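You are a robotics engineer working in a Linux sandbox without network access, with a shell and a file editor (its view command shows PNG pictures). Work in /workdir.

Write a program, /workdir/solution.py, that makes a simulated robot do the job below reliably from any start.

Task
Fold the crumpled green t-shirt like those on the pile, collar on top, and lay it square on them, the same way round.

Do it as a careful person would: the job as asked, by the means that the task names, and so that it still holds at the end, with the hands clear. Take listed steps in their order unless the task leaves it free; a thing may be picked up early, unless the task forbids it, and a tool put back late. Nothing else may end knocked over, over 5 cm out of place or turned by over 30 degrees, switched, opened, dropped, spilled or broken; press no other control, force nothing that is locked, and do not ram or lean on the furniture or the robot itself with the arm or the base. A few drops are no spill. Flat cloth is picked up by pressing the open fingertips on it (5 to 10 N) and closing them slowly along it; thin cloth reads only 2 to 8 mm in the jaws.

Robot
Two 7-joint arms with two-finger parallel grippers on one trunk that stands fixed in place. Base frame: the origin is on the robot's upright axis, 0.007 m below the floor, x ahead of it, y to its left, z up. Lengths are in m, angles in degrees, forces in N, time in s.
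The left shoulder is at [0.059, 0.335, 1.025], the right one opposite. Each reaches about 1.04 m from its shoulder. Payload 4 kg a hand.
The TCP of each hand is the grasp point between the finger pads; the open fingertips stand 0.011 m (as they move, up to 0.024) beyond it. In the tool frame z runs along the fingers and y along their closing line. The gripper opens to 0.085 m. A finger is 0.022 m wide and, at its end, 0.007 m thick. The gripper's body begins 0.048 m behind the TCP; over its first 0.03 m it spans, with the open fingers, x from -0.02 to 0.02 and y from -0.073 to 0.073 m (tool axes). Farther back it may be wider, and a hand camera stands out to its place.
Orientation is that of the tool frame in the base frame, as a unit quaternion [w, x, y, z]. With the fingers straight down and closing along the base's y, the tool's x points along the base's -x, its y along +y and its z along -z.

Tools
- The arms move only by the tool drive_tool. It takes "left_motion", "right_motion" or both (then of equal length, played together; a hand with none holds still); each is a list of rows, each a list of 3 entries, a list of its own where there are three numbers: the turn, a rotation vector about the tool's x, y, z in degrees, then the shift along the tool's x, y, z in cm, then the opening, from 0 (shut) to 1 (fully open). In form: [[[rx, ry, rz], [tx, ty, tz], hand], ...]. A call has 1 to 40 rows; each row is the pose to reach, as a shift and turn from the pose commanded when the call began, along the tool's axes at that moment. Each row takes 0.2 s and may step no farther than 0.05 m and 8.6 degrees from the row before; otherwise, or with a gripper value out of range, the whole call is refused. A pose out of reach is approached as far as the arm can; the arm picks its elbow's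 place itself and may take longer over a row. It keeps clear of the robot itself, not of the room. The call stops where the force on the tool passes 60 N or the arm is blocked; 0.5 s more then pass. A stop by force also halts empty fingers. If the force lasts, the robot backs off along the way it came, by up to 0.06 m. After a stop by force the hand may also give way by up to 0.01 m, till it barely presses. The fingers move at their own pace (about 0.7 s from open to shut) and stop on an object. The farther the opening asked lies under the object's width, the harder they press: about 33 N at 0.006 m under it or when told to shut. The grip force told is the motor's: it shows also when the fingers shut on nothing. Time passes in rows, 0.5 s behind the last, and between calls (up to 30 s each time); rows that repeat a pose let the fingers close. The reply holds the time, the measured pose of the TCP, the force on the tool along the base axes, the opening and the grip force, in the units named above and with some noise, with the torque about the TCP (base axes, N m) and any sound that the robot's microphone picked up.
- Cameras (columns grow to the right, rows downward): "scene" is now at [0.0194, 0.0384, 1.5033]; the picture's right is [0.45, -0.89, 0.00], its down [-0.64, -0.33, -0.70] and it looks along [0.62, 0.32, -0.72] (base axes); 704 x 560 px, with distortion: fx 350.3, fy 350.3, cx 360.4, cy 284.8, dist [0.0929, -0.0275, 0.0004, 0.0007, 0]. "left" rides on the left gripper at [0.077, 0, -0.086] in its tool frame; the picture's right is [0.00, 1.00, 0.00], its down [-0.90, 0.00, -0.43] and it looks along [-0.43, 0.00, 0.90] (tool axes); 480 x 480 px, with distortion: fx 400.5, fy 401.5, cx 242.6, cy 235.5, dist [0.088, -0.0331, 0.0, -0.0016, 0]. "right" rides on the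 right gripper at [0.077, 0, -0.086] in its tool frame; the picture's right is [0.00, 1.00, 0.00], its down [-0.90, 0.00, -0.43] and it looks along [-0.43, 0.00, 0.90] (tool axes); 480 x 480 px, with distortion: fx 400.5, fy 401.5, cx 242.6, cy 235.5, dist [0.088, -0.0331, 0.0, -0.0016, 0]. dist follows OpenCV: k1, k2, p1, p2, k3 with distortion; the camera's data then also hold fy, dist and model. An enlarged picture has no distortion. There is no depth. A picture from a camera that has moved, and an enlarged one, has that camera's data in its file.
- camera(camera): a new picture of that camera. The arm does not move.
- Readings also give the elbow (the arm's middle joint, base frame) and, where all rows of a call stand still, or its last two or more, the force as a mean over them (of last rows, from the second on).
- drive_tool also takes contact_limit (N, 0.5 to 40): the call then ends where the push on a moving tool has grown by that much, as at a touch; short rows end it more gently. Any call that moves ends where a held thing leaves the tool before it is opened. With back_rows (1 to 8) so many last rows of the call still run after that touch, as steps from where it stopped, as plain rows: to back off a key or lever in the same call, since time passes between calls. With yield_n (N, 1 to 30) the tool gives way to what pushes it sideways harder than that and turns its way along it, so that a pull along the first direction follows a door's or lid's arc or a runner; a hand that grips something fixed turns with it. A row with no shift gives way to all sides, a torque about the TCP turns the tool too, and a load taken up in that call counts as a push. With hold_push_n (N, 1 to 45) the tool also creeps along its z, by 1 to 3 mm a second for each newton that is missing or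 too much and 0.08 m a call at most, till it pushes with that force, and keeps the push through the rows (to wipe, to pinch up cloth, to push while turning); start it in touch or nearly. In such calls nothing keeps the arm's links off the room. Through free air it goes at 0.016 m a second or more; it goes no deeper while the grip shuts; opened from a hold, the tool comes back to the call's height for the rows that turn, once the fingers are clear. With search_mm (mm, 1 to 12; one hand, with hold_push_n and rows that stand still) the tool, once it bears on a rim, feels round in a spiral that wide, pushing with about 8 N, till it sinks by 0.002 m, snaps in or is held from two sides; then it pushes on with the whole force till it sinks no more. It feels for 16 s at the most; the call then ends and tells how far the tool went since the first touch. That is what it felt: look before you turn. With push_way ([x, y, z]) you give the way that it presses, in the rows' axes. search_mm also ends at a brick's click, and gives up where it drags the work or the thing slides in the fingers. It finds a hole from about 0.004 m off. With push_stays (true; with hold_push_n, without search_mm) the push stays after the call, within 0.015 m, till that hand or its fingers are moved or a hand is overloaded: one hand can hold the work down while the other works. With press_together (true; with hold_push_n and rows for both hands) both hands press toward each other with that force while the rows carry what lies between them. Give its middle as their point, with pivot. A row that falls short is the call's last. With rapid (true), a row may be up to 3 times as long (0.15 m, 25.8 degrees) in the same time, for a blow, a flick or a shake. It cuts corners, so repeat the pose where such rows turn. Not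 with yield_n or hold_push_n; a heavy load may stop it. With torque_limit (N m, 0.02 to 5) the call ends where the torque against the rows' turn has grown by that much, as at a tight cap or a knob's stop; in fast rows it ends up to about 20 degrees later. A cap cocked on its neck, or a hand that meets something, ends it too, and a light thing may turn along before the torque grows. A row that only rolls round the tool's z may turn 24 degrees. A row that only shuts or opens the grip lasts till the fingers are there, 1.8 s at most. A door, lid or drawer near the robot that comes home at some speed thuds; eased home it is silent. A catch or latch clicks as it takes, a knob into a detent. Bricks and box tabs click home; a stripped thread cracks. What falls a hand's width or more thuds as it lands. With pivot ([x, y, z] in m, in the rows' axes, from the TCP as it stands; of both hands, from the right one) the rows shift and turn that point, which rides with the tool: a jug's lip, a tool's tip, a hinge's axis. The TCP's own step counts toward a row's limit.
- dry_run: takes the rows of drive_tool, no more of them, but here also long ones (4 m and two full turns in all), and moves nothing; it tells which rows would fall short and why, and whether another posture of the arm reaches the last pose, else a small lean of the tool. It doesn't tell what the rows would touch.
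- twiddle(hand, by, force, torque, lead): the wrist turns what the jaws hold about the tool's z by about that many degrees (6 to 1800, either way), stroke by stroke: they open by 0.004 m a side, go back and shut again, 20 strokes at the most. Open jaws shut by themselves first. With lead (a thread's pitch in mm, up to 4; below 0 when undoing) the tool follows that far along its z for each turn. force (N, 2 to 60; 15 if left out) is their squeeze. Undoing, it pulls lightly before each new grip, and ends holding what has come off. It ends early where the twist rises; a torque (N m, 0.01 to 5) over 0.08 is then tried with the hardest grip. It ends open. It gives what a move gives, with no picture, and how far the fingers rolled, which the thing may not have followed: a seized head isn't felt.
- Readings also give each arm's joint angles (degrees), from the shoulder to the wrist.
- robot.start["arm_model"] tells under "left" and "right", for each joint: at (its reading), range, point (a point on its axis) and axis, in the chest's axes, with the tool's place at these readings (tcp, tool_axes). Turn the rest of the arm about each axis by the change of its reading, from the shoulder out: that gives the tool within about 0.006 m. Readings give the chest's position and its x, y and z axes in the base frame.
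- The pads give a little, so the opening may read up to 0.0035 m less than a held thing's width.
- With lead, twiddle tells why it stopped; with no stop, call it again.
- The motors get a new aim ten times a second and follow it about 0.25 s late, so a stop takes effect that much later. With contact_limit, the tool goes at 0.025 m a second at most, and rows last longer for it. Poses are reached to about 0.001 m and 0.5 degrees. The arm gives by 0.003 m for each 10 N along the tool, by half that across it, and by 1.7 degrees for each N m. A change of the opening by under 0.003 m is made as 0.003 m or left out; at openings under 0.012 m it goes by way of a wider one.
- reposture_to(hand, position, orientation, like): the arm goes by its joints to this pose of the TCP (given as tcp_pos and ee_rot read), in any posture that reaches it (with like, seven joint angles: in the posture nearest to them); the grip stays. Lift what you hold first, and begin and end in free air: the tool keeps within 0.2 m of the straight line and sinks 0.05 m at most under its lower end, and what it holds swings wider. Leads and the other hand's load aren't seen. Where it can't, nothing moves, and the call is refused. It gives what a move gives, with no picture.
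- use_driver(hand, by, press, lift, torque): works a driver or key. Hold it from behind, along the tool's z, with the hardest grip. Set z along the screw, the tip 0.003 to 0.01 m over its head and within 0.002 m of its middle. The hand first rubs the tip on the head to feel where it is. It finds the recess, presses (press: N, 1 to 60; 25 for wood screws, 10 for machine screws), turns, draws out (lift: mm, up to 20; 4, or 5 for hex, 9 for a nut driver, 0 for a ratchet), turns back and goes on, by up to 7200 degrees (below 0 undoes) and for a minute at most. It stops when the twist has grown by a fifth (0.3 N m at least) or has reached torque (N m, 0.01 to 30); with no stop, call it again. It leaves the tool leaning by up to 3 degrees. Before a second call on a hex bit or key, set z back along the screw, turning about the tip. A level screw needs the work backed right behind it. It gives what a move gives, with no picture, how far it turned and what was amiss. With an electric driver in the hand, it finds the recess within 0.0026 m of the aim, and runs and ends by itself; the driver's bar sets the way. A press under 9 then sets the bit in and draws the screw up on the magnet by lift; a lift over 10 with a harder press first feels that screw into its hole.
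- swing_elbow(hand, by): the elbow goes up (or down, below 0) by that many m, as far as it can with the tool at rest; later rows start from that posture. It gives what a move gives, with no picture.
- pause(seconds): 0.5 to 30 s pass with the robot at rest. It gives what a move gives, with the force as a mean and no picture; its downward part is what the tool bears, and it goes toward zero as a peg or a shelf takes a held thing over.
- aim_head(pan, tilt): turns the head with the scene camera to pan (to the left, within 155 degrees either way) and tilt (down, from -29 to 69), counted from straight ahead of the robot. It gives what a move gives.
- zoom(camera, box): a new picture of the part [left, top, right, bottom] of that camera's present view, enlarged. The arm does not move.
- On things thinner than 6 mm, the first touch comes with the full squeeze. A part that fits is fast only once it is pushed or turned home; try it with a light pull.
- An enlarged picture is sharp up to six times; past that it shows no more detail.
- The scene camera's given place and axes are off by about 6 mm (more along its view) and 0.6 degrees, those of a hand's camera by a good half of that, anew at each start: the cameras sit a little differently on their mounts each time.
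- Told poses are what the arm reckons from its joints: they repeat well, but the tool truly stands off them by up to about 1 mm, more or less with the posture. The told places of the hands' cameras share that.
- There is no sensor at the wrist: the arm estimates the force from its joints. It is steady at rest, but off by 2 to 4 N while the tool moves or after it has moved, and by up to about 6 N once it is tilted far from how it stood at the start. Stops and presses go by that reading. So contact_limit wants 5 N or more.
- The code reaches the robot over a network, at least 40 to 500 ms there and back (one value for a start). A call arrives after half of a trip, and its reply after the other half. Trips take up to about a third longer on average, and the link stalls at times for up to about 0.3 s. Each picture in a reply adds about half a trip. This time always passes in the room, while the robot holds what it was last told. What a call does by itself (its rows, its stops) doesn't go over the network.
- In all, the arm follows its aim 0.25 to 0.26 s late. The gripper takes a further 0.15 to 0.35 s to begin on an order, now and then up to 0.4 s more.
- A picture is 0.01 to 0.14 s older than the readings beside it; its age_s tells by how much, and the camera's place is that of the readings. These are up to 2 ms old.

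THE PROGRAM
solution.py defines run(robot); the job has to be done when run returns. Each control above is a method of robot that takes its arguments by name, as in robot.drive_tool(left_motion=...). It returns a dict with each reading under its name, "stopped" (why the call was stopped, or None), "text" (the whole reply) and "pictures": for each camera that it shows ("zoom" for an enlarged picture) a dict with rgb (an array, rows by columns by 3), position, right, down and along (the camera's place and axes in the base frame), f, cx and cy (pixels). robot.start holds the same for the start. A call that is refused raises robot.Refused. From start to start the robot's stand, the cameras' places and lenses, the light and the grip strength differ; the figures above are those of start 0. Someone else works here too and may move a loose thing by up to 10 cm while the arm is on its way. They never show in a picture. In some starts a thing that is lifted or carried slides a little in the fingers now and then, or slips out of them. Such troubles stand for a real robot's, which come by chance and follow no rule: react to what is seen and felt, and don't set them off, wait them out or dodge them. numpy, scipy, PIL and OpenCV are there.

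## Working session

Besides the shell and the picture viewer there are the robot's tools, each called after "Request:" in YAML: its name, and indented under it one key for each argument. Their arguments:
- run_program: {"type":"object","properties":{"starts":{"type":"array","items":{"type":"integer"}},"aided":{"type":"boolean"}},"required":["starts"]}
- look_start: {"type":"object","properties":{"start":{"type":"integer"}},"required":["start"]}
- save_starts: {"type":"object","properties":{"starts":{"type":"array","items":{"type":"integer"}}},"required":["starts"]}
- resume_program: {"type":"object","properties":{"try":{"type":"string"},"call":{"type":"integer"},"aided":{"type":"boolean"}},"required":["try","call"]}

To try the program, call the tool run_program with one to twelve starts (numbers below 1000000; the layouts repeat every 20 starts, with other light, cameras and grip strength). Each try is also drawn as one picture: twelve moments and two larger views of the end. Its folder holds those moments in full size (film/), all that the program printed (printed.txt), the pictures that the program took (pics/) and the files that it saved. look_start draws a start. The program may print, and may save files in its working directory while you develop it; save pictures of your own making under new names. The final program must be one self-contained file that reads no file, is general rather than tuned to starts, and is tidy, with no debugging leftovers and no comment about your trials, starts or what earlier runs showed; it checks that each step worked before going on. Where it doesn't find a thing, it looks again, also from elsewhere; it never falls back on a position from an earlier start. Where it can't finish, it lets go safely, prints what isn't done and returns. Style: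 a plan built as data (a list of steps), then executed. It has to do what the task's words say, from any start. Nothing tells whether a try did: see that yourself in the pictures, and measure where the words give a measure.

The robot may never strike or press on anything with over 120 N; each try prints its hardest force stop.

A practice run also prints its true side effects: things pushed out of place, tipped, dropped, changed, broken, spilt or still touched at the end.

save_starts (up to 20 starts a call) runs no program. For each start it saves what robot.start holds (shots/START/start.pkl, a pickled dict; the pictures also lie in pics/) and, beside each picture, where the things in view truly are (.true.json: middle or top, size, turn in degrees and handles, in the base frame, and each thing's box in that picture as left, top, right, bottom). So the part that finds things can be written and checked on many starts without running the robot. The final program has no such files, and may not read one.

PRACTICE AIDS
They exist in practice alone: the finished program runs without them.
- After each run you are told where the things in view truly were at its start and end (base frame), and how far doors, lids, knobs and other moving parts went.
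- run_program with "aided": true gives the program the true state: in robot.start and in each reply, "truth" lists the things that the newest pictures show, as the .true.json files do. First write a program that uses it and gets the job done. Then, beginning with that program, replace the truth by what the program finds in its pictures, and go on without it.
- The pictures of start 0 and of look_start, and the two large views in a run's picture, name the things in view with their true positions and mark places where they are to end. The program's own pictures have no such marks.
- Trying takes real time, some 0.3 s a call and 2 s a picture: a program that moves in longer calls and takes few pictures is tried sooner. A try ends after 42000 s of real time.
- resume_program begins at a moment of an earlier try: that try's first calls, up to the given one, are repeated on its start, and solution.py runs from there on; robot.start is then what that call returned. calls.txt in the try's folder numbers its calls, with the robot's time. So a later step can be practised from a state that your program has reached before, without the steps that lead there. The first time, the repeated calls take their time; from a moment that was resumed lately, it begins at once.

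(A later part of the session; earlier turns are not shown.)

Request:
run_program:
  starts: [0,1,2,3,5,7,10,12,13,14,15,19]
  aided: true

```text
start 0: the program crashed; ended at 88 s after 33 calls; force stops 0; side effects: ts shirt is still touched; picture: runs/007_start0/film.png
truly, at the start (base frame, m): green t-shirt middle [0.694, 0.309, 0.777], its own corners (two of the hem, then the upper outer ends) [[0.662, 0.291, 0.749], [0.626, 0.337, 0.749], [0.641, 0.298, 0.77], [0.717, 0.335, 0.749]], the middle of its top edge [0.67, 0.377, 0.75], 21% lying open
truly, at the end (base frame, m): green t-shirt middle [0.515, 0.379, 0.764], its own corners (two of the hem, then the upper outer ends) [[0.389, 0.421, 0.765], [0.437, 0.595, 0.758], [0.463, 0.425, 0.748], [0.574, 0.204, 0.759]], the middle of its top edge [0.551, 0.265, 0.758], 42% lying open; folded green t-shirt middle [0.957, 0.043, 0.779], turned -41.0 degrees; folded green t-shirt middle [0.97, 0.046, 0.757], turned -44.0 degrees
Traceback (most recent call last):
  File "solution.py", line 772, in run
    s = spread(b, norm(arms.pose["left"].tip - arms.pose["right"].tip) + 0.005, 0.3)
  File "solution.py", line 748, in spread
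    arms.move({**{h: shifted(now[h], 0.04 * UP) for h in HANDS}, "speed": GENTLE}, P(length, length + 0.08))
    ~~~~~~~~~^^^^^^^^^^^^^^^^^^^^^^^^^^^^^^^^^^^^^^^^^^^^^^^^^^^^^^^^^^^^^^^^^^^^^^^^^^^^^^^^^^^^^^^^^^^^^^^
  File "solution.py", line 702, in _moved
    r = _move(self, *legs, **k)
  File "solution.py", line 459, in move
    raise Setback("the arms would be in each other's way")
<run_path>.Setback: the arms would be in each other's way

start 1: the program ran to its end; ended at 154 s after 59 calls; force stops 0; side effects: none; picture: runs/007_start1/film.png
truly, at the start (base frame, m): green t-shirt middle [0.694, -0.329, 0.768], its own corners (two of the hem, then the upper outer ends) [[0.66, -0.316, 0.74], [0.672, -0.258, 0.74], [0.651, -0.295, 0.762], [0.729, -0.33, 0.74]], the middle of its top edge [0.73, -0.267, 0.741], 21% lying open
truly, at the end (base frame, m): green t-shirt middle [0.732, -0.094, 0.746], its own corners (two of the hem, then the upper outer ends) [[0.774, -0.294, 0.751], [0.549, -0.152, 0.746], [0.653, 0.103, 0.761], [0.977, -0.124, 0.748]], the middle of its top edge [0.819, 0.065, 0.749], 78% lying open

start 2: the program crashed; ended at 155 s after 56 calls; force stops 0; side effects: ts shirt is still touched; picture: runs/007_start2/film.png
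truly, at the start (base frame, m): green t-shirt middle [0.687, -0.322, 0.76], its own corners (two of the hem, then the upper outer ends) [[0.652, -0.309, 0.732], [0.664, -0.251, 0.732], [0.644, -0.288, 0.753], [0.721, -0.322, 0.732]], the middle of its top edge [0.723, -0.259, 0.733], 21% lying open
truly, at the end (base frame, m): green t-shirt middle [0.724, -0.088, 0.74], its own corners (two of the hem, then the upper outer ends) [[0.764, -0.276, 0.747], [0.555, -0.16, 0.741], [0.658, 0.085, 0.75], [0.921, -0.054, 0.749]], the middle of its top edge [0.772, 0.036, 0.732], 63% lying open; folded green t-shirt middle [0.656, -0.694, 0.761], turned -91.0 degrees; folded green t-shirt middle [0.666, -0.702, 0.74], turned -93.0 degrees
Traceback (most recent call last):
  File "solution.py", line 777, in run
    s = spread(b, sep, length)
  File "solution.py", line 751, in spread
    b.let_go(*HANDS); b.park()
    ~~~~~~~~^^^^^^^^
  File "solution.py", line 666, in let_go
    arms.move({**opened, "rows": 5}, {hand: shifted(pose, 0.05 * UP) for hand, pose in opened.items()}, speed=GENTLE)
    ~~~~~~~~~^^^^^^^^^^^^^^^^^^^^^^^^^^^^^^^^^^^^^^^^^^^^^^^^^^^^^^^^^^^^^^^^^^^^^^^^^^^^^^^^^^^^^^^^^^^^^^^^^^^^^^^^
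  File "solution.py", line 702, in _moved
    r = _move(self, *legs, **k)
  File "solution.py", line 459, in move
    raise Setback("the arms would be in each other's way")
<run_path>.Setback: the arms would be in each other's way

start 3: the program crashed; ended at 92 s after 33 calls; force stops 0; side effects: ts shirt is still touched; picture: runs/007_start3/film.png
truly, at the start (base frame, m): green t-shirt middle [0.668, 0.363, 0.776], its own corners (two of the hem, then the upper outer ends) [[0.637, 0.343, 0.747], [0.598, 0.387, 0.748], [0.615, 0.349, 0.769], [0.689, 0.39, 0.747]], the middle of its top edge [0.64, 0.429, 0.748], 21% lying open
truly, at the end (base frame, m): green t-shirt middle [0.528, 0.394, 0.761], its own corners (two of the hem, then the upper outer ends) [[0.405, 0.418, 0.747], [0.478, 0.613, 0.752], [0.491, 0.396, 0.747], [0.612, 0.222, 0.748]], the middle of its top edge [0.567, 0.254, 0.748], 44% lying open; folded green t-shirt middle [0.945, 0.112, 0.777], turned -38.0 degrees; folded green t-shirt middle [0.958, 0.115, 0.756], turned -41.0 degrees
Traceback (most recent call last):
  File "solution.py", line 772, in run
    s = spread(b, norm(arms.pose["left"].tip - arms.pose["right"].tip) + 0.005, 0.3)
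  File "solution.py", line 748, in spread
    arms.move({**{h: shifted(now[h], 0.04 * UP) for h in HANDS}, "speed": GENTLE}, P(length, length + 0.08))
    ~~~~~~~~~^^^^^^^^^^^^^^^^^^^^^^^^^^^^^^^^^^^^^^^^^^^^^^^^^^^^^^^^^^^^^^^^^^^^^^^^^^^^^^^^^^^^^^^^^^^^^^^
  File "solution.py", line 702, in _moved
    r = _move(self, *legs, **k)
  File "solution.py", line 459, in move
    raise Setback("the arms would be in each other's way")
<run_path>.Setback: the arms would be in each other's way

start 5: the program ran to its end; ended at 162 s after 57 calls; force stops 0; side effects: none; picture: runs/007_start5/film.png
truly, at the start (base frame, m): green t-shirt middle [0.711, -0.272, 0.763], its own corners (two of the hem, then the upper outer ends) [[0.676, -0.261, 0.734], [0.685, -0.203, 0.735], [0.667, -0.24, 0.756], [0.746, -0.272, 0.735]], the middle of its top edge [0.744, -0.208, 0.736], 21% lying open
truly, at the end (base frame, m): green t-shirt middle [0.754, -0.093, 0.739], its own corners (two of the hem, then the upper outer ends) [[0.798, -0.276, 0.743], [0.567, -0.138, 0.744], [0.693, 0.102, 0.751], [1.003, -0.127, 0.74]], the middle of its top edge [0.844, 0.063, 0.735], 79% lying open

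start 7: the program crashed; ended at 117 s after 42 calls; force stops 0; side effects: ts shirt is still touched; picture: runs/007_start7/film.png
truly, at the start (base frame, m): green t-shirt middle [0.804, 0.162, 0.762], its own corners (two of the hem, then the upper outer ends) [[0.77, 0.148, 0.734], [0.74, 0.199, 0.734], [0.75, 0.158, 0.755], [0.831, 0.184, 0.734]], the middle of its top edge [0.789, 0.232, 0.735], 21% lying open
truly, at the end (base frame, m): green t-shirt middle [0.563, 0.331, 0.741], its own corners (two of the hem, then the upper outer ends) [[0.557, 0.474, 0.734], [0.388, 0.516, 0.735], [0.729, 0.441, 0.738], [0.627, 0.161, 0.742]], the middle of its top edge [0.663, 0.21, 0.75], 50% lying open
Traceback (most recent call last):
  File "solution.py", line 777, in run
    s = spread(b, sep, length)
  File "solution.py", line 748, in spread
    arms.move({**{h: shifted(now[h], 0.04 * UP) for h in HANDS}, "speed": GENTLE}, P(length, length + 0.08))
    ~~~~~~~~~^^^^^^^^^^^^^^^^^^^^^^^^^^^^^^^^^^^^^^^^^^^^^^^^^^^^^^^^^^^^^^^^^^^^^^^^^^^^^^^^^^^^^^^^^^^^^^^
  File "solution.py", line 702, in _moved
    r = _move(self, *legs, **k)
  File "solution.py", line 459, in move
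    raise Setback("the arms would be in each other's way")
<run_path>.Setback: the arms would be in each other's way

start 10: the program crashed; ended at 116 s after 41 calls; force stops 0; side effects: none; picture: runs/007_start10/film.png
truly, at the start (base frame, m): green t-shirt middle [0.69, -0.316, 0.777], its own corners (two of the hem, then the upper outer ends) [[0.656, -0.303, 0.749], [0.668, -0.246, 0.749], [0.647, -0.282, 0.77], [0.724, -0.318, 0.749]], the middle of its top edge [0.726, -0.254, 0.75], 21% lying open; folded green t-shirt middle [0.655, -0.688, 0.779], turned -91.0 degrees; folded green t-shirt middle [0.665, -0.697, 0.757], turned -94.0 degrees
truly, at the end (base frame, m): green t-shirt middle [0.612, 0.026, 0.757], its own corners (two of the hem, then the upper outer ends) [[0.636, -0.149, 0.765], [0.678, -0.139, 0.76], [0.583, 0.192, 0.765], [0.544, 0.185, 0.768]], the middle of its top edge [0.781, 0.117, 0.753], 40% lying open
Traceback (most recent call last):
  File "solution.py", line 776, in run
    b.pinch({h: b.easy_pose(h, q, b.z) for h, q in zip(HANDS, qs)})
    ~~~~~~~^^^^^^^^^^^^^^^^^^^^^^^^^^^^^^^^^^^^^^^^^^^^^^^^^^^^^^^^
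  File "solution.py", line 652, in pinch
    self.go({hand: shifted(pose, 0.015 * UP) for hand, pose in level.items()})
    ~~~~~~~^^^^^^^^^^^^^^^^^^^^^^^^^^^^^^^^^^^^^^^^^^^^^^^^^^^^^^^^^^^^^^^^^^^
  File "solution.py", line 632, in go
    self.arms.move({hand: self.raised(self.arms.pose[hand]) for hand in poses},
    ~~~~~~~~~~~~~~^^^^^^^^^^^^^^^^^^^^^^^^^^^^^^^^^^^^^^^^^^^^^^^^^^^^^^^^^^^^^
  File "solution.py", line 702, in _moved
    r = _move(self, *legs, **k)
  File "solution.py", line 459, in move
    raise Setback("the arms would be in each other's way")
<run_path>.Setback: the arms would be in each other's way

start 12: the program crashed; ended at 88 s after 33 calls; force stops 0; side effects: ts shirt is still touched; picture: runs/007_start12/film.png
truly, at the start (base frame, m): green t-shirt middle [0.673, 0.373, 0.774], its own corners (two of the hem, then the upper outer ends) [[0.642, 0.354, 0.746], [0.603, 0.398, 0.746], [0.62, 0.36, 0.767], [0.695, 0.4, 0.746]], the middle of its top edge [0.645, 0.44, 0.747], 21% lying open
truly, at the end (base frame, m): green t-shirt middle [0.533, 0.375, 0.762], its own corners (two of the hem, then the upper outer ends) [[0.435, 0.406, 0.754], [0.413, 0.557, 0.752], [0.487, 0.399, 0.745], [0.58, 0.221, 0.745]], the middle of its top edge [0.608, 0.269, 0.754], 41% lying open; folded green t-shirt middle [0.951, 0.123, 0.775], turned -38.0 degrees
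Traceback (most recent call last):
  File "solution.py", line 772, in run
    s = spread(b, norm(arms.pose["left"].tip - arms.pose["right"].tip) + 0.005, 0.3)
  File "solution.py", line 748, in spread
    arms.move({**{h: shifted(now[h], 0.04 * UP) for h in HANDS}, "speed": GENTLE}, P(length, length + 0.08))
    ~~~~~~~~~^^^^^^^^^^^^^^^^^^^^^^^^^^^^^^^^^^^^^^^^^^^^^^^^^^^^^^^^^^^^^^^^^^^^^^^^^^^^^^^^^^^^^^^^^^^^^^^
  File "solution.py", line 702, in _moved
    r = _move(self, *legs, **k)
  File "solution.py", line 459, in move
    raise Setback("the arms would be in each other's way")
<run_path>.Setback: the arms would be in each other's way

start 13: the program crashed; ended at 104 s after 39 calls; force stops 0; side effects: none; picture: runs/007_start13/film.png
truly, at the start (base frame, m): green t-shirt middle [0.707, -0.26, 0.773], its own corners (two of the hem, then the upper outer ends) [[0.671, -0.251, 0.744], [0.678, -0.192, 0.744], [0.661, -0.23, 0.766], [0.741, -0.259, 0.744]], the middle of its top edge [0.737, -0.195, 0.745], 21% lying open; folded green t-shirt middle [0.707, -0.634, 0.774], turned -86.0 degrees; folded green t-shirt middle [0.718, -0.641, 0.753], turned -89.0 degrees
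truly, at the end (base frame, m): green t-shirt middle [0.606, 0.131, 0.753], its own corners (two of the hem, then the upper outer ends) [[0.624, -0.059, 0.753], [0.709, -0.015, 0.75], [0.58, 0.303, 0.76], [0.526, 0.276, 0.744]], the middle of its top edge [0.729, 0.257, 0.757], 42% lying open
Traceback (most recent call last):
  File "solution.py", line 776, in run
    b.pinch({h: b.easy_pose(h, q, b.z) for h, q in zip(HANDS, qs)})
    ~~~~~~~^^^^^^^^^^^^^^^^^^^^^^^^^^^^^^^^^^^^^^^^^^^^^^^^^^^^^^^^
  File "solution.py", line 652, in pinch
    self.go({hand: shifted(pose, 0.015 * UP) for hand, pose in level.items()})
    ~~~~~~~^^^^^^^^^^^^^^^^^^^^^^^^^^^^^^^^^^^^^^^^^^^^^^^^^^^^^^^^^^^^^^^^^^^
  File "solution.py", line 632, in go
    self.arms.move({hand: self.raised(self.arms.pose[hand]) for hand in poses},
    ~~~~~~~~~~~~~~^^^^^^^^^^^^^^^^^^^^^^^^^^^^^^^^^^^^^^^^^^^^^^^^^^^^^^^^^^^^^
  File "solution.py", line 702, in _moved
    r = _move(self, *legs, **k)
  File "solution.py", line 459, in move
    raise Setback("the arms would be in each other's way")
<run_path>.Setback: the arms would be in each other's way

start 14: the program crashed; ended at 143 s after 53 calls; force stops 0; side effects: ts shirt is still touched; picture: runs/007_start14/film.png
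truly, at the start (base frame, m): green t-shirt middle [0.707, -0.069, 0.779], its own corners (two of the hem, then the upper outer ends) [[0.672, -0.058, 0.751], [0.681, 0.001, 0.751], [0.663, -0.037, 0.772], [0.742, -0.068, 0.751]], the middle of its top edge [0.74, -0.005, 0.752], 21% lying open; folded green t-shirt middle [0.692, -0.442, 0.781], turned -88.0 degrees; folded green t-shirt middle [0.702, -0.45, 0.759], turned -91.0 degrees
truly, at the end (base frame, m): green t-shirt middle [0.831, -0.081, 1.005], its own corners (two of the hem, then the upper outer ends) [[0.76, -0.159, 1.202], [0.95, -0.047, 1.21], [0.979, 0.0, 0.858], [0.683, -0.191, 0.937]], the middle of its top edge [0.818, -0.086, 0.802], 20% lying open
Traceback (most recent call last):
  File "solution.py", line 777, in run
    s = spread(b, sep, length)
  File "solution.py", line 750, in spread
    arms.move(P(length, length - 0.04), P(0.02, 0.03), P(0, 0.015), speed=0.18)
    ~~~~~~~~~^^^^^^^^^^^^^^^^^^^^^^^^^^^^^^^^^^^^^^^^^^^^^^^^^^^^^^^^^^^^^^^^^^
  File "solution.py", line 702, in _moved
    r = _move(self, *legs, **k)
  File "solution.py", line 459, in move
    raise Setback("the arms would be in each other's way")
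<run_path>.Setback: the arms would be in each other's way

start 15: the program ran to its end; ended at 154 s after 57 calls; force stops 0; side effects: none; picture: runs/007_start15/film.png
truly, at the start (base frame, m): green t-shirt middle [0.844, -0.001, 0.765], its own corners (two of the hem, then the upper outer ends) [[0.809, 0.008, 0.737], [0.814, 0.067, 0.737], [0.798, 0.028, 0.759], [0.879, 0.002, 0.737]], the middle of its top edge [0.873, 0.065, 0.738], 21% lying open
truly, at the end (base frame, m): green t-shirt middle [0.835, 0.015, 0.743], its own corners (two of the hem, then the upper outer ends) [[0.701, 0.151, 0.757], [0.701, -0.111, 0.751], [0.967, -0.148, 0.753], [0.949, 0.136, 0.76]], the middle of its top edge [1.014, 0.02, 0.741], 71% lying open; pepper packet middle [0.271, -0.779, 0.791], turned 2.0 degrees; salt packet middle [0.265, -0.776, 0.787], turned 7.0 degrees; pepper packet middle [0.265, -0.784, 0.783], turned 7.0 degrees; packet caddy middle [0.267, -0.78, 0.786], turned 4.0 degrees

start 19: the program ran to its end; ended at 140 s after 57 calls; force stops 0; side effects: none; picture: runs/007_start19/film.png
truly, at the start (base frame, m): green t-shirt middle [0.759, 0.028, 0.778], its own corners (two of the hem, then the upper outer ends) [[0.723, 0.036, 0.75], [0.728, 0.095, 0.75], [0.712, 0.056, 0.771], [0.793, 0.03, 0.75]], the middle of its top edge [0.787, 0.094, 0.751], 21% lying open
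truly, at the end (base frame, m): green t-shirt middle [0.746, 0.022, 0.756], its own corners (two of the hem, then the upper outer ends) [[0.636, -0.051, 0.755], [0.636, 0.184, 0.756], [0.875, 0.189, 0.749], [0.818, -0.113, 0.749]], the middle of its top edge [0.925, -0.016, 0.751], 65% lying open; pepper packet middle [0.19, -0.754, 0.804], turned 3.0 degrees; salt packet middle [0.184, -0.751, 0.8], turned 7.0 degrees; pepper packet middle [0.184, -0.759, 0.796], turned 7.0 degrees; packet caddy middle [0.185, -0.755, 0.798], turned 4.0 degrees; salt packet middle [0.19, -0.758, 0.792], turned 6.0 degrees; croissant middle [0.336, -0.929, 0.802]
```

```bash
cd /workdir; R=$(ls -d runs/* | tail -1 | cut -c1-8); for d in $R*; do echo $d $(grep -E "rope length|push'" $d/log.txt | grep -v '#' | cut -c1-30) ; done
```

```text
runs/007_start0 {'push': True, 'dz': 0.0025} rope length 0.3661177210682558 rope length 0.4319301141496369
runs/007_start1 {'push': False, 'dz': 0.001} rope length 0.3557754135593196 rope length 0.4597582486997474
runs/007_start10 {'push': True, 'dz': 0.0025} rope length 0.3653157993823721 rope length 0.3748809576018116
runs/007_start12 {'push': False, 'dz': 0.001} rope length 0.3736630346199099 rope length 0.412466624546557
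runs/007_start13 {'push': False, 'dz': 0.0025} rope length 0.3630804373128183 rope length 0.3798824222647011
runs/007_start14 {'push': True, 'dz': 0.0025} rope length 0.3783512230553276 rope length 0.4142680845026942
runs/007_start15 {'push': False, 'dz': 0.001} rope length 0.3998011517346156 rope length 0.4384118968197514
runs/007_start19 {'push': False, 'dz': 0.0025} rope length 0.3626474530824535 rope length 0.431154162309648
runs/007_start2 {'push': False, 'dz': 0.0025} rope length 0.3699343354925083 rope length 0.4660933967044056
runs/007_start3 {'push': True, 'dz': 0.0025} rope length 0.3597895023406138 rope length 0.4240234602267300
runs/007_start5 {'push': False, 'dz': 0.001} rope length 0.3764956701480337 rope length 0.4641442050914454
runs/007_start7 {'push': False, 'dz': 0.0025} rope length 0.3983515921144582 rope length 0.425237690208676
```

```bash
cd /workdir; ls; ls dev; ls runs | tail -30; wc -l dev/*.py
```

```text
dev
pics
runs
shots
solution.py
start0
dbg.py
e1.py
e2.py
e3.py
e4.py
fake.py
lay.py
lib0.py
mont.py
p1_base.py
p2_vision.py
p3_arms.py
p4_cell.py
t1.py
t2.py
t3.py
u.py
002_start14
003_start14
005_start0
005_start14
005_start19
005_start5
006_start0
006_start1
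006_start10
006_start12
006_start13
006_start14
006_start15
006_start16
006_start2
006_start3
006_start5
006_start7
007_start0
007_start1
007_start10
007_start12
007_start13
007_start14
007_start15
007_start19
007_start2
007_start3
007_start5
007_start7
   40 dev/dbg.py
   17 dev/e1.py
   48 dev/e2.py
   45 dev/e3.py
   69 dev/e4.py
   40 dev/fake.py
   12 dev/lay.py
   96 dev/lib0.py
   13 dev/mont.py
  101 dev/p1_base.py
  188 dev/p2_vision.py
  207 dev/p3_arms.py
  172 dev/p4_cell.py
    9 dev/t1.py
   21 dev/t2.py
   11 dev/t3.py
   19 dev/u.py
 1108 total
```

```bash
cd /workdir/dev; cat p1_base.py p2_vision.py
```

```text
"""Spread a crumpled t-shirt, fold it to the size of the pile beside it and lay it on that pile."""

from collections import namedtuple

import cv2
import numpy as np
from scipy import ndimage, optimize
from scipy.spatial import cKDTree
from scipy.spatial.transform import Rotation

HANDS = ("left", "right")
OTHER = {"left": "right", "right": "left"}
SIDE = {"left": 1.0, "right": -1.0}
UP = np.array([0.0, 0.0, 1.0])


class Setback(Exception):
    """A step did not work; the job can be taken up again from what is then seen."""


class GiveUp(Exception):
    """The job cannot be finished."""


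# ---------------------------------------------------------------- plane geometry

def norm(v):
    return np.linalg.norm(v, axis=-1)


def unit(v):
    v = np.asarray(v, float)
    return v / np.maximum(norm(v), 1e-9)[..., None]


def toward(degrees):
    a = np.radians(degrees)
    return np.stack([np.cos(a), np.sin(a)], -1)


def bearing(v):
    v = np.asarray(v, float)
    return np.degrees(np.arctan2(v[..., 1], v[..., 0]))


def wrap(degrees, period=360.0):
    return (degrees + period / 2) % period - period / 2


def turned(v, degrees):
    v, d = np.asarray(v, float), toward(degrees)
    return np.stack([v[..., 0] * d[..., 0] - v[..., 1] * d[..., 1],
                     v[..., 0] * d[..., 1] + v[..., 1] * d[..., 0]], -1)


def at(xy, z):
    xy = np.asarray(xy, float)[..., :2]
    return np.concatenate([xy, np.broadcast_to(z, xy.shape[:-1])[..., None]], -1)


def resample(loop, step):
    """Evenly spaced points along a closed polygon."""
    closed = np.vstack([loop, loop[:1]])
    run = np.r_[0, np.cumsum(norm(np.diff(closed, axis=0)))]
    marks = np.linspace(0, run[-1], max(8, int(run[-1] / step)), endpoint=False)
    return np.column_stack([np.interp(marks, run, closed[:, k]) for k in (0, 1)])


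def signed_area(loop):
    ahead = np.roll(loop, -1, 0)
    return 0.5 * float(np.sum(loop[:, 0] * ahead[:, 1] - loop[:, 1] * ahead[:, 0]))


def normals(loop, reach=1):
    """Outward normals of an anticlockwise loop."""
    return turned(unit(np.roll(loop, -reach, 0) - np.roll(loop, reach, 0)), -90.0)


class Rect(namedtuple("Rect", "centre angle half")):
    """A rectangle in the plane; its own x runs along `angle`."""

    def local(self, xy):
        return turned(np.asarray(xy)[..., :2] - self.centre, -self.angle)

    def world(self, xy):
        return self.centre + turned(xy, self.angle)

    def depth(self, xy):
        """How far points lie inside (negative outside)."""
        over = np.abs(self.local(xy)) - self.half
        return -(norm(np.maximum(over, 0)) + np.minimum(over.max(-1), 0))

    def corners(self):
        return self.world(np.array([[1, 1], [-1, 1], [-1, -1], [1, -1]]) * self.half)


def bounding_rect(points):
    centre, size, angle = cv2.minAreaRect(np.float32(points))
    return Rect(np.array(centre), float(angle), np.array(size) / 2)


# ---------------------------------------------------------------- pictures

class View:
    """A picture with its camera; `fix` is a small turn and shift that corrects the told mount."""

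    def __init__(self, picture, fix=np.zeros(6)):
        self.picture = picture
        self.rgb = np.asarray(picture["rgb"])
        axes = np.array([picture["right"], picture["down"], picture["along"]], float)
        self.axes = Rotation.from_rotvec(fix[:3]).apply(axes)
        self.eye = np.asarray(picture["position"], float) + fix[3:]
        self.focal = np.array([picture["f"], picture.get("fy", picture["f"])], float)
        self.middle = np.array([picture["cx"], picture["cy"]], float)
        self.dist = picture.get("dist")

    def pixels(self, points):
        seen = (np.asarray(points, float) - self.eye) @ self.axes.T
        depth = np.maximum(seen[..., 2], 1e-3)
        x, y = seen[..., 0] / depth, seen[..., 1] / depth
        if self.dist is not None:
            k1, k2, p1, p2, k3 = self.dist
            r = np.minimum(x * x + y * y, 3.0)
            gain = 1 + r * (k1 + r * (k2 + r * k3))
            a, b = np.clip(x, -2, 2), np.clip(y, -2, 2)
            x = x * gain + 2 * p1 * a * b + p2 * (r + 2 * a * a)
            y = y * gain + 2 * p2 * a * b + p1 * (r + 2 * b * b)
        return np.stack([x, y], -1) * self.focal + self.middle

    def from_above(self, grid, z):
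        """The picture as a map of the level plane at height z."""
        uv = np.clip(self.pixels(at(grid.points(), z)), -9, 9999).astype(np.float32)
        return cv2.remap(self.rgb, uv[..., 0], uv[..., 1], cv2.INTER_LINEAR)

    def relevel(self, xy, z_from, z_to):
        """Where points mapped at one height lie if they really are at another."""
        share = (self.eye[2] - np.asarray(z_to)) / (self.eye[2] - np.asarray(z_from))
        return self.eye[:2] + (xy - self.eye[:2]) * np.asarray(share)[..., None]


class Grid:
    """Square cells over a rectangle, with its x upward and its y to the left."""

    def __init__(self, rect, cell):
        self.rect, self.cell = rect, cell
        self.shape = tuple(int(n) for n in 2 * rect.half / cell)

    def world(self, pixels):
        return self.rect.world(self.rect.half - np.asarray(pixels, float)[..., ::-1] * self.cell)

    def pixels(self, xy):
        return ((self.rect.half - self.rect.local(xy)) / self.cell)[..., ::-1]

    def points(self):
        return self.world(np.stack(np.indices(self.shape)[::-1], -1))

    def filled(self, *loops):
        mask = np.zeros(self.shape, np.uint8)
        for loop in loops:
            cv2.fillPoly(mask, [np.int32(np.round(self.pixels(loop) * 8))], 1, shift=3)
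        return mask > 0

    def read(self, image, xy):
        uv = self.pixels(xy)
        return ndimage.map_coordinates(image, [uv[..., 1], uv[..., 0]], order=1, mode="nearest")

    def outline(self, mask, step=0.004):
        """The anticlockwise outline of the largest patch."""
        loops, _ = cv2.findContours(np.uint8(mask), cv2.RETR_EXTERNAL, cv2.CHAIN_APPROX_NONE)
        loop = self.world(max(loops, key=cv2.contourArea)[:, 0])
        loop = ndimage.gaussian_filter1d(loop, 1.2, axis=0, mode="wrap")
        loop = resample(loop if signed_area(loop) > 0 else loop[::-1], step)
        return loop + normals(loop) * self.cell / 2


def disc(radius):
    return cv2.getStructuringElement(cv2.MORPH_ELLIPSE, (2 * int(radius) + 1,) * 2)


def morph(mask, operation, radius):
    return cv2.morphologyEx(np.uint8(mask), operation, disc(radius)) > 0


def patches(mask, least):
    """The connected parts of a mask with at least that many cells, largest first."""
    count, labels, stats, _ = cv2.connectedComponentsWithStats(np.uint8(mask), connectivity=4)
    order = sorted(range(1, count), key=lambda k: -stats[k, cv2.CC_STAT_AREA])
    return [labels == k for k in order if stats[k, cv2.CC_STAT_AREA] >= least]


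def green_mask(rgb):
    r, g, b = np.moveaxis(cv2.GaussianBlur(np.float32(rgb), (0, 0), 0.8), -1, 0)
    mask = (g > 1.1 * r + 1) & (g > 1.03 * b)
    return morph(morph(mask, cv2.MORPH_OPEN, 1), cv2.MORPH_CLOSE, 2)


def find_table(view, z, inside):
    """The rectangle of wood around a point: the one that gathers most of the wood's yellowness."""
    grid = Grid(Rect(inside, 0.0, np.array([1.0, 1.0])), 0.008)
    image = view.from_above(grid, z)
    _, g, b = np.moveaxis(cv2.GaussianBlur(np.float32(image), (0, 0), 0.8), -1, 0) + 8
    yellow, seen = np.log(g / b), image.any(-1)
    cloth = ndimage.binary_fill_holes(green_mask(image))
    near = (norm(grid.points() - inside) < 0.22) & ~cloth
    wood, room = np.median(yellow[near]), np.percentile(yellow[seen], 35)
    score = np.clip((yellow - room) / (wood - room) - 0.5, -0.3, 0.3)
    score = np.float32(np.where(cloth, 0.2, np.where(seen, score, -0.1)))
    size = score.shape[0]

    def best_box(angle):
        turn = cv2.getRotationMatrix2D((size / 2, size / 2), -angle, 1.0)
        total = cv2.integral(cv2.warpAffine(score, turn, (size, size), borderValue=-0.1))
        mid = size // 2
        top, bottom, left, right = mid - 20, mid + 20, mid - 20, mid + 20
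        for _ in range(3):
            across = total[bottom] - total[top]
            left, right = np.argmin(across[:mid]), mid + np.argmax(across[mid:])
            along = total[:, right] - total[:, left]
            top, bottom = np.argmin(along[:mid]), mid + np.argmax(along[mid:])
        high, low = (size / 2 + 0.5 - np.array([[top, left], [bottom, right]])) * grid.cell
        box = Rect(inside + turned((high + low) / 2, angle), angle, (high - low) / 2)
        return along[bottom] - along[top], box

    table = max((best_box(a) for a in np.arange(-25.0, 65.0)), key=lambda found: found[0])[1]
    rim = np.sign(table.local(view.eye)) * (np.abs(table.local(view.eye)) > table.half) * 0.008
    return Rect(table.world(-rim), table.angle, table.half - np.abs(rim))


# The shut fingers as two blocks: half their width and thickness, and how far behind the tip they begin.
FINGER_BLOCKS = ((0.011, 0.0075, 0.001), (0.0065, 0.0135, 0.007))


def find_fingertip(view, tip, turn):
    """The pixel of the shut fingers' end, which is grey against wood or cloth; None if hidden."""
    colour = cv2.GaussianBlur(np.float32(view.rgb), (0, 0), 1.0)
    chroma, light = np.ptp(colour, axis=-1), colour.mean(-1)
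    grey = (chroma < 0.42 * np.percentile(chroma, 70)) & ~green_mask(view.rgb) & (light < 1.3 * np.percentile(light, 70))
    scale = view.focal[0] / ((tip - view.eye) @ view.axes[2])
    half, play = int(0.04 * scale), int(0.04 * scale)
    expected = view.pixels(tip)

    def fingers(length):
        shape = np.zeros((2 * half + 1,) * 2, np.uint8)
        for wide, thick, begin in FINGER_BLOCKS:
            box = [[x, y, -back] for x in (-wide, wide) for y in (-thick, thick) for back in (begin, length)]
            hull = cv2.convexHull(np.int32(8 * (view.pixels(tip + turn.apply(box)) - expected + half)))
            cv2.fillConvexPoly(shape, hull, 1, shift=3)
        return shape > 0

    inside = fingers(0.022)
    around = morph(fingers(0.012), cv2.MORPH_DILATE, 0.005 * scale) & ~fingers(0.06)
    pattern = np.float32(inside / inside.sum() - around / around.sum())
    window = cv2.getRectSubPix(np.float32(grey), (2 * (half + play) + 1,) * 2, tuple(expected))
    _, match, _, place = cv2.minMaxLoc(cv2.matchTemplate(window, pattern, cv2.TM_CCORR))
    return expected + np.array(place) - play if match > 0.6 else None


def camera_fix(sightings):
    """The mount correction that puts fingertips at the pixels where they were seen."""
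    spread = np.array([0.01, 0.01, 0.01, 0.006, 0.006, 0.006])

    def misfit(x):
        errors = [(View(picture, x * spread).pixels(tip) - pixel) / picture["f"] / 0.0012
                  for picture, tip, pixel in sightings]
        return np.concatenate(errors + [x])

    return optimize.least_squares(misfit, np.zeros(6), loss="soft_l1", f_scale=2.0).x * spread


def fit_stack(view, grid, mask, z_foot, z_top):
    """The rectangle of a stack from its silhouette, which is mapped at z_top; x runs to the collar."""
    loop = grid.outline(mask, 0.003)
    facing = np.sum(normals(loop, 4) * unit(view.eye[:2] - loop), -1) > 0
    edge = np.where(facing[:, None], view.relevel(loop, z_top, z_foot + 0.011), view.relevel(loop, z_top, z_top - 0.016))
    first = bounding_rect(edge)
    x = optimize.least_squares(lambda x: Rect(x[:2], 100 * x[2], x[3:]).depth(edge),
                               np.r_[first.centre, first.angle / 100, first.half], loss="cauchy", f_scale=0.002).x
    core = Rect(x[:2], 100 * x[2], x[3:])
    low, high = np.percentile(core.local(edge), [0.5, 99.5], axis=0)
    turns = [Rect(core.world((low + high) / 2), wrap(core.angle + 90 * k), (high - low)[::(-1) ** k] / 2)
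             for k in range(4)]

    def notch(rect):
        along, across = rect.local(edge).T
        return rect.half[0] - np.mean(along[(along > 0) & (np.abs(across) < 0.025)])

    return max((rect for rect in turns if rect.half[0] >= rect.half[1]), key=notch)
```

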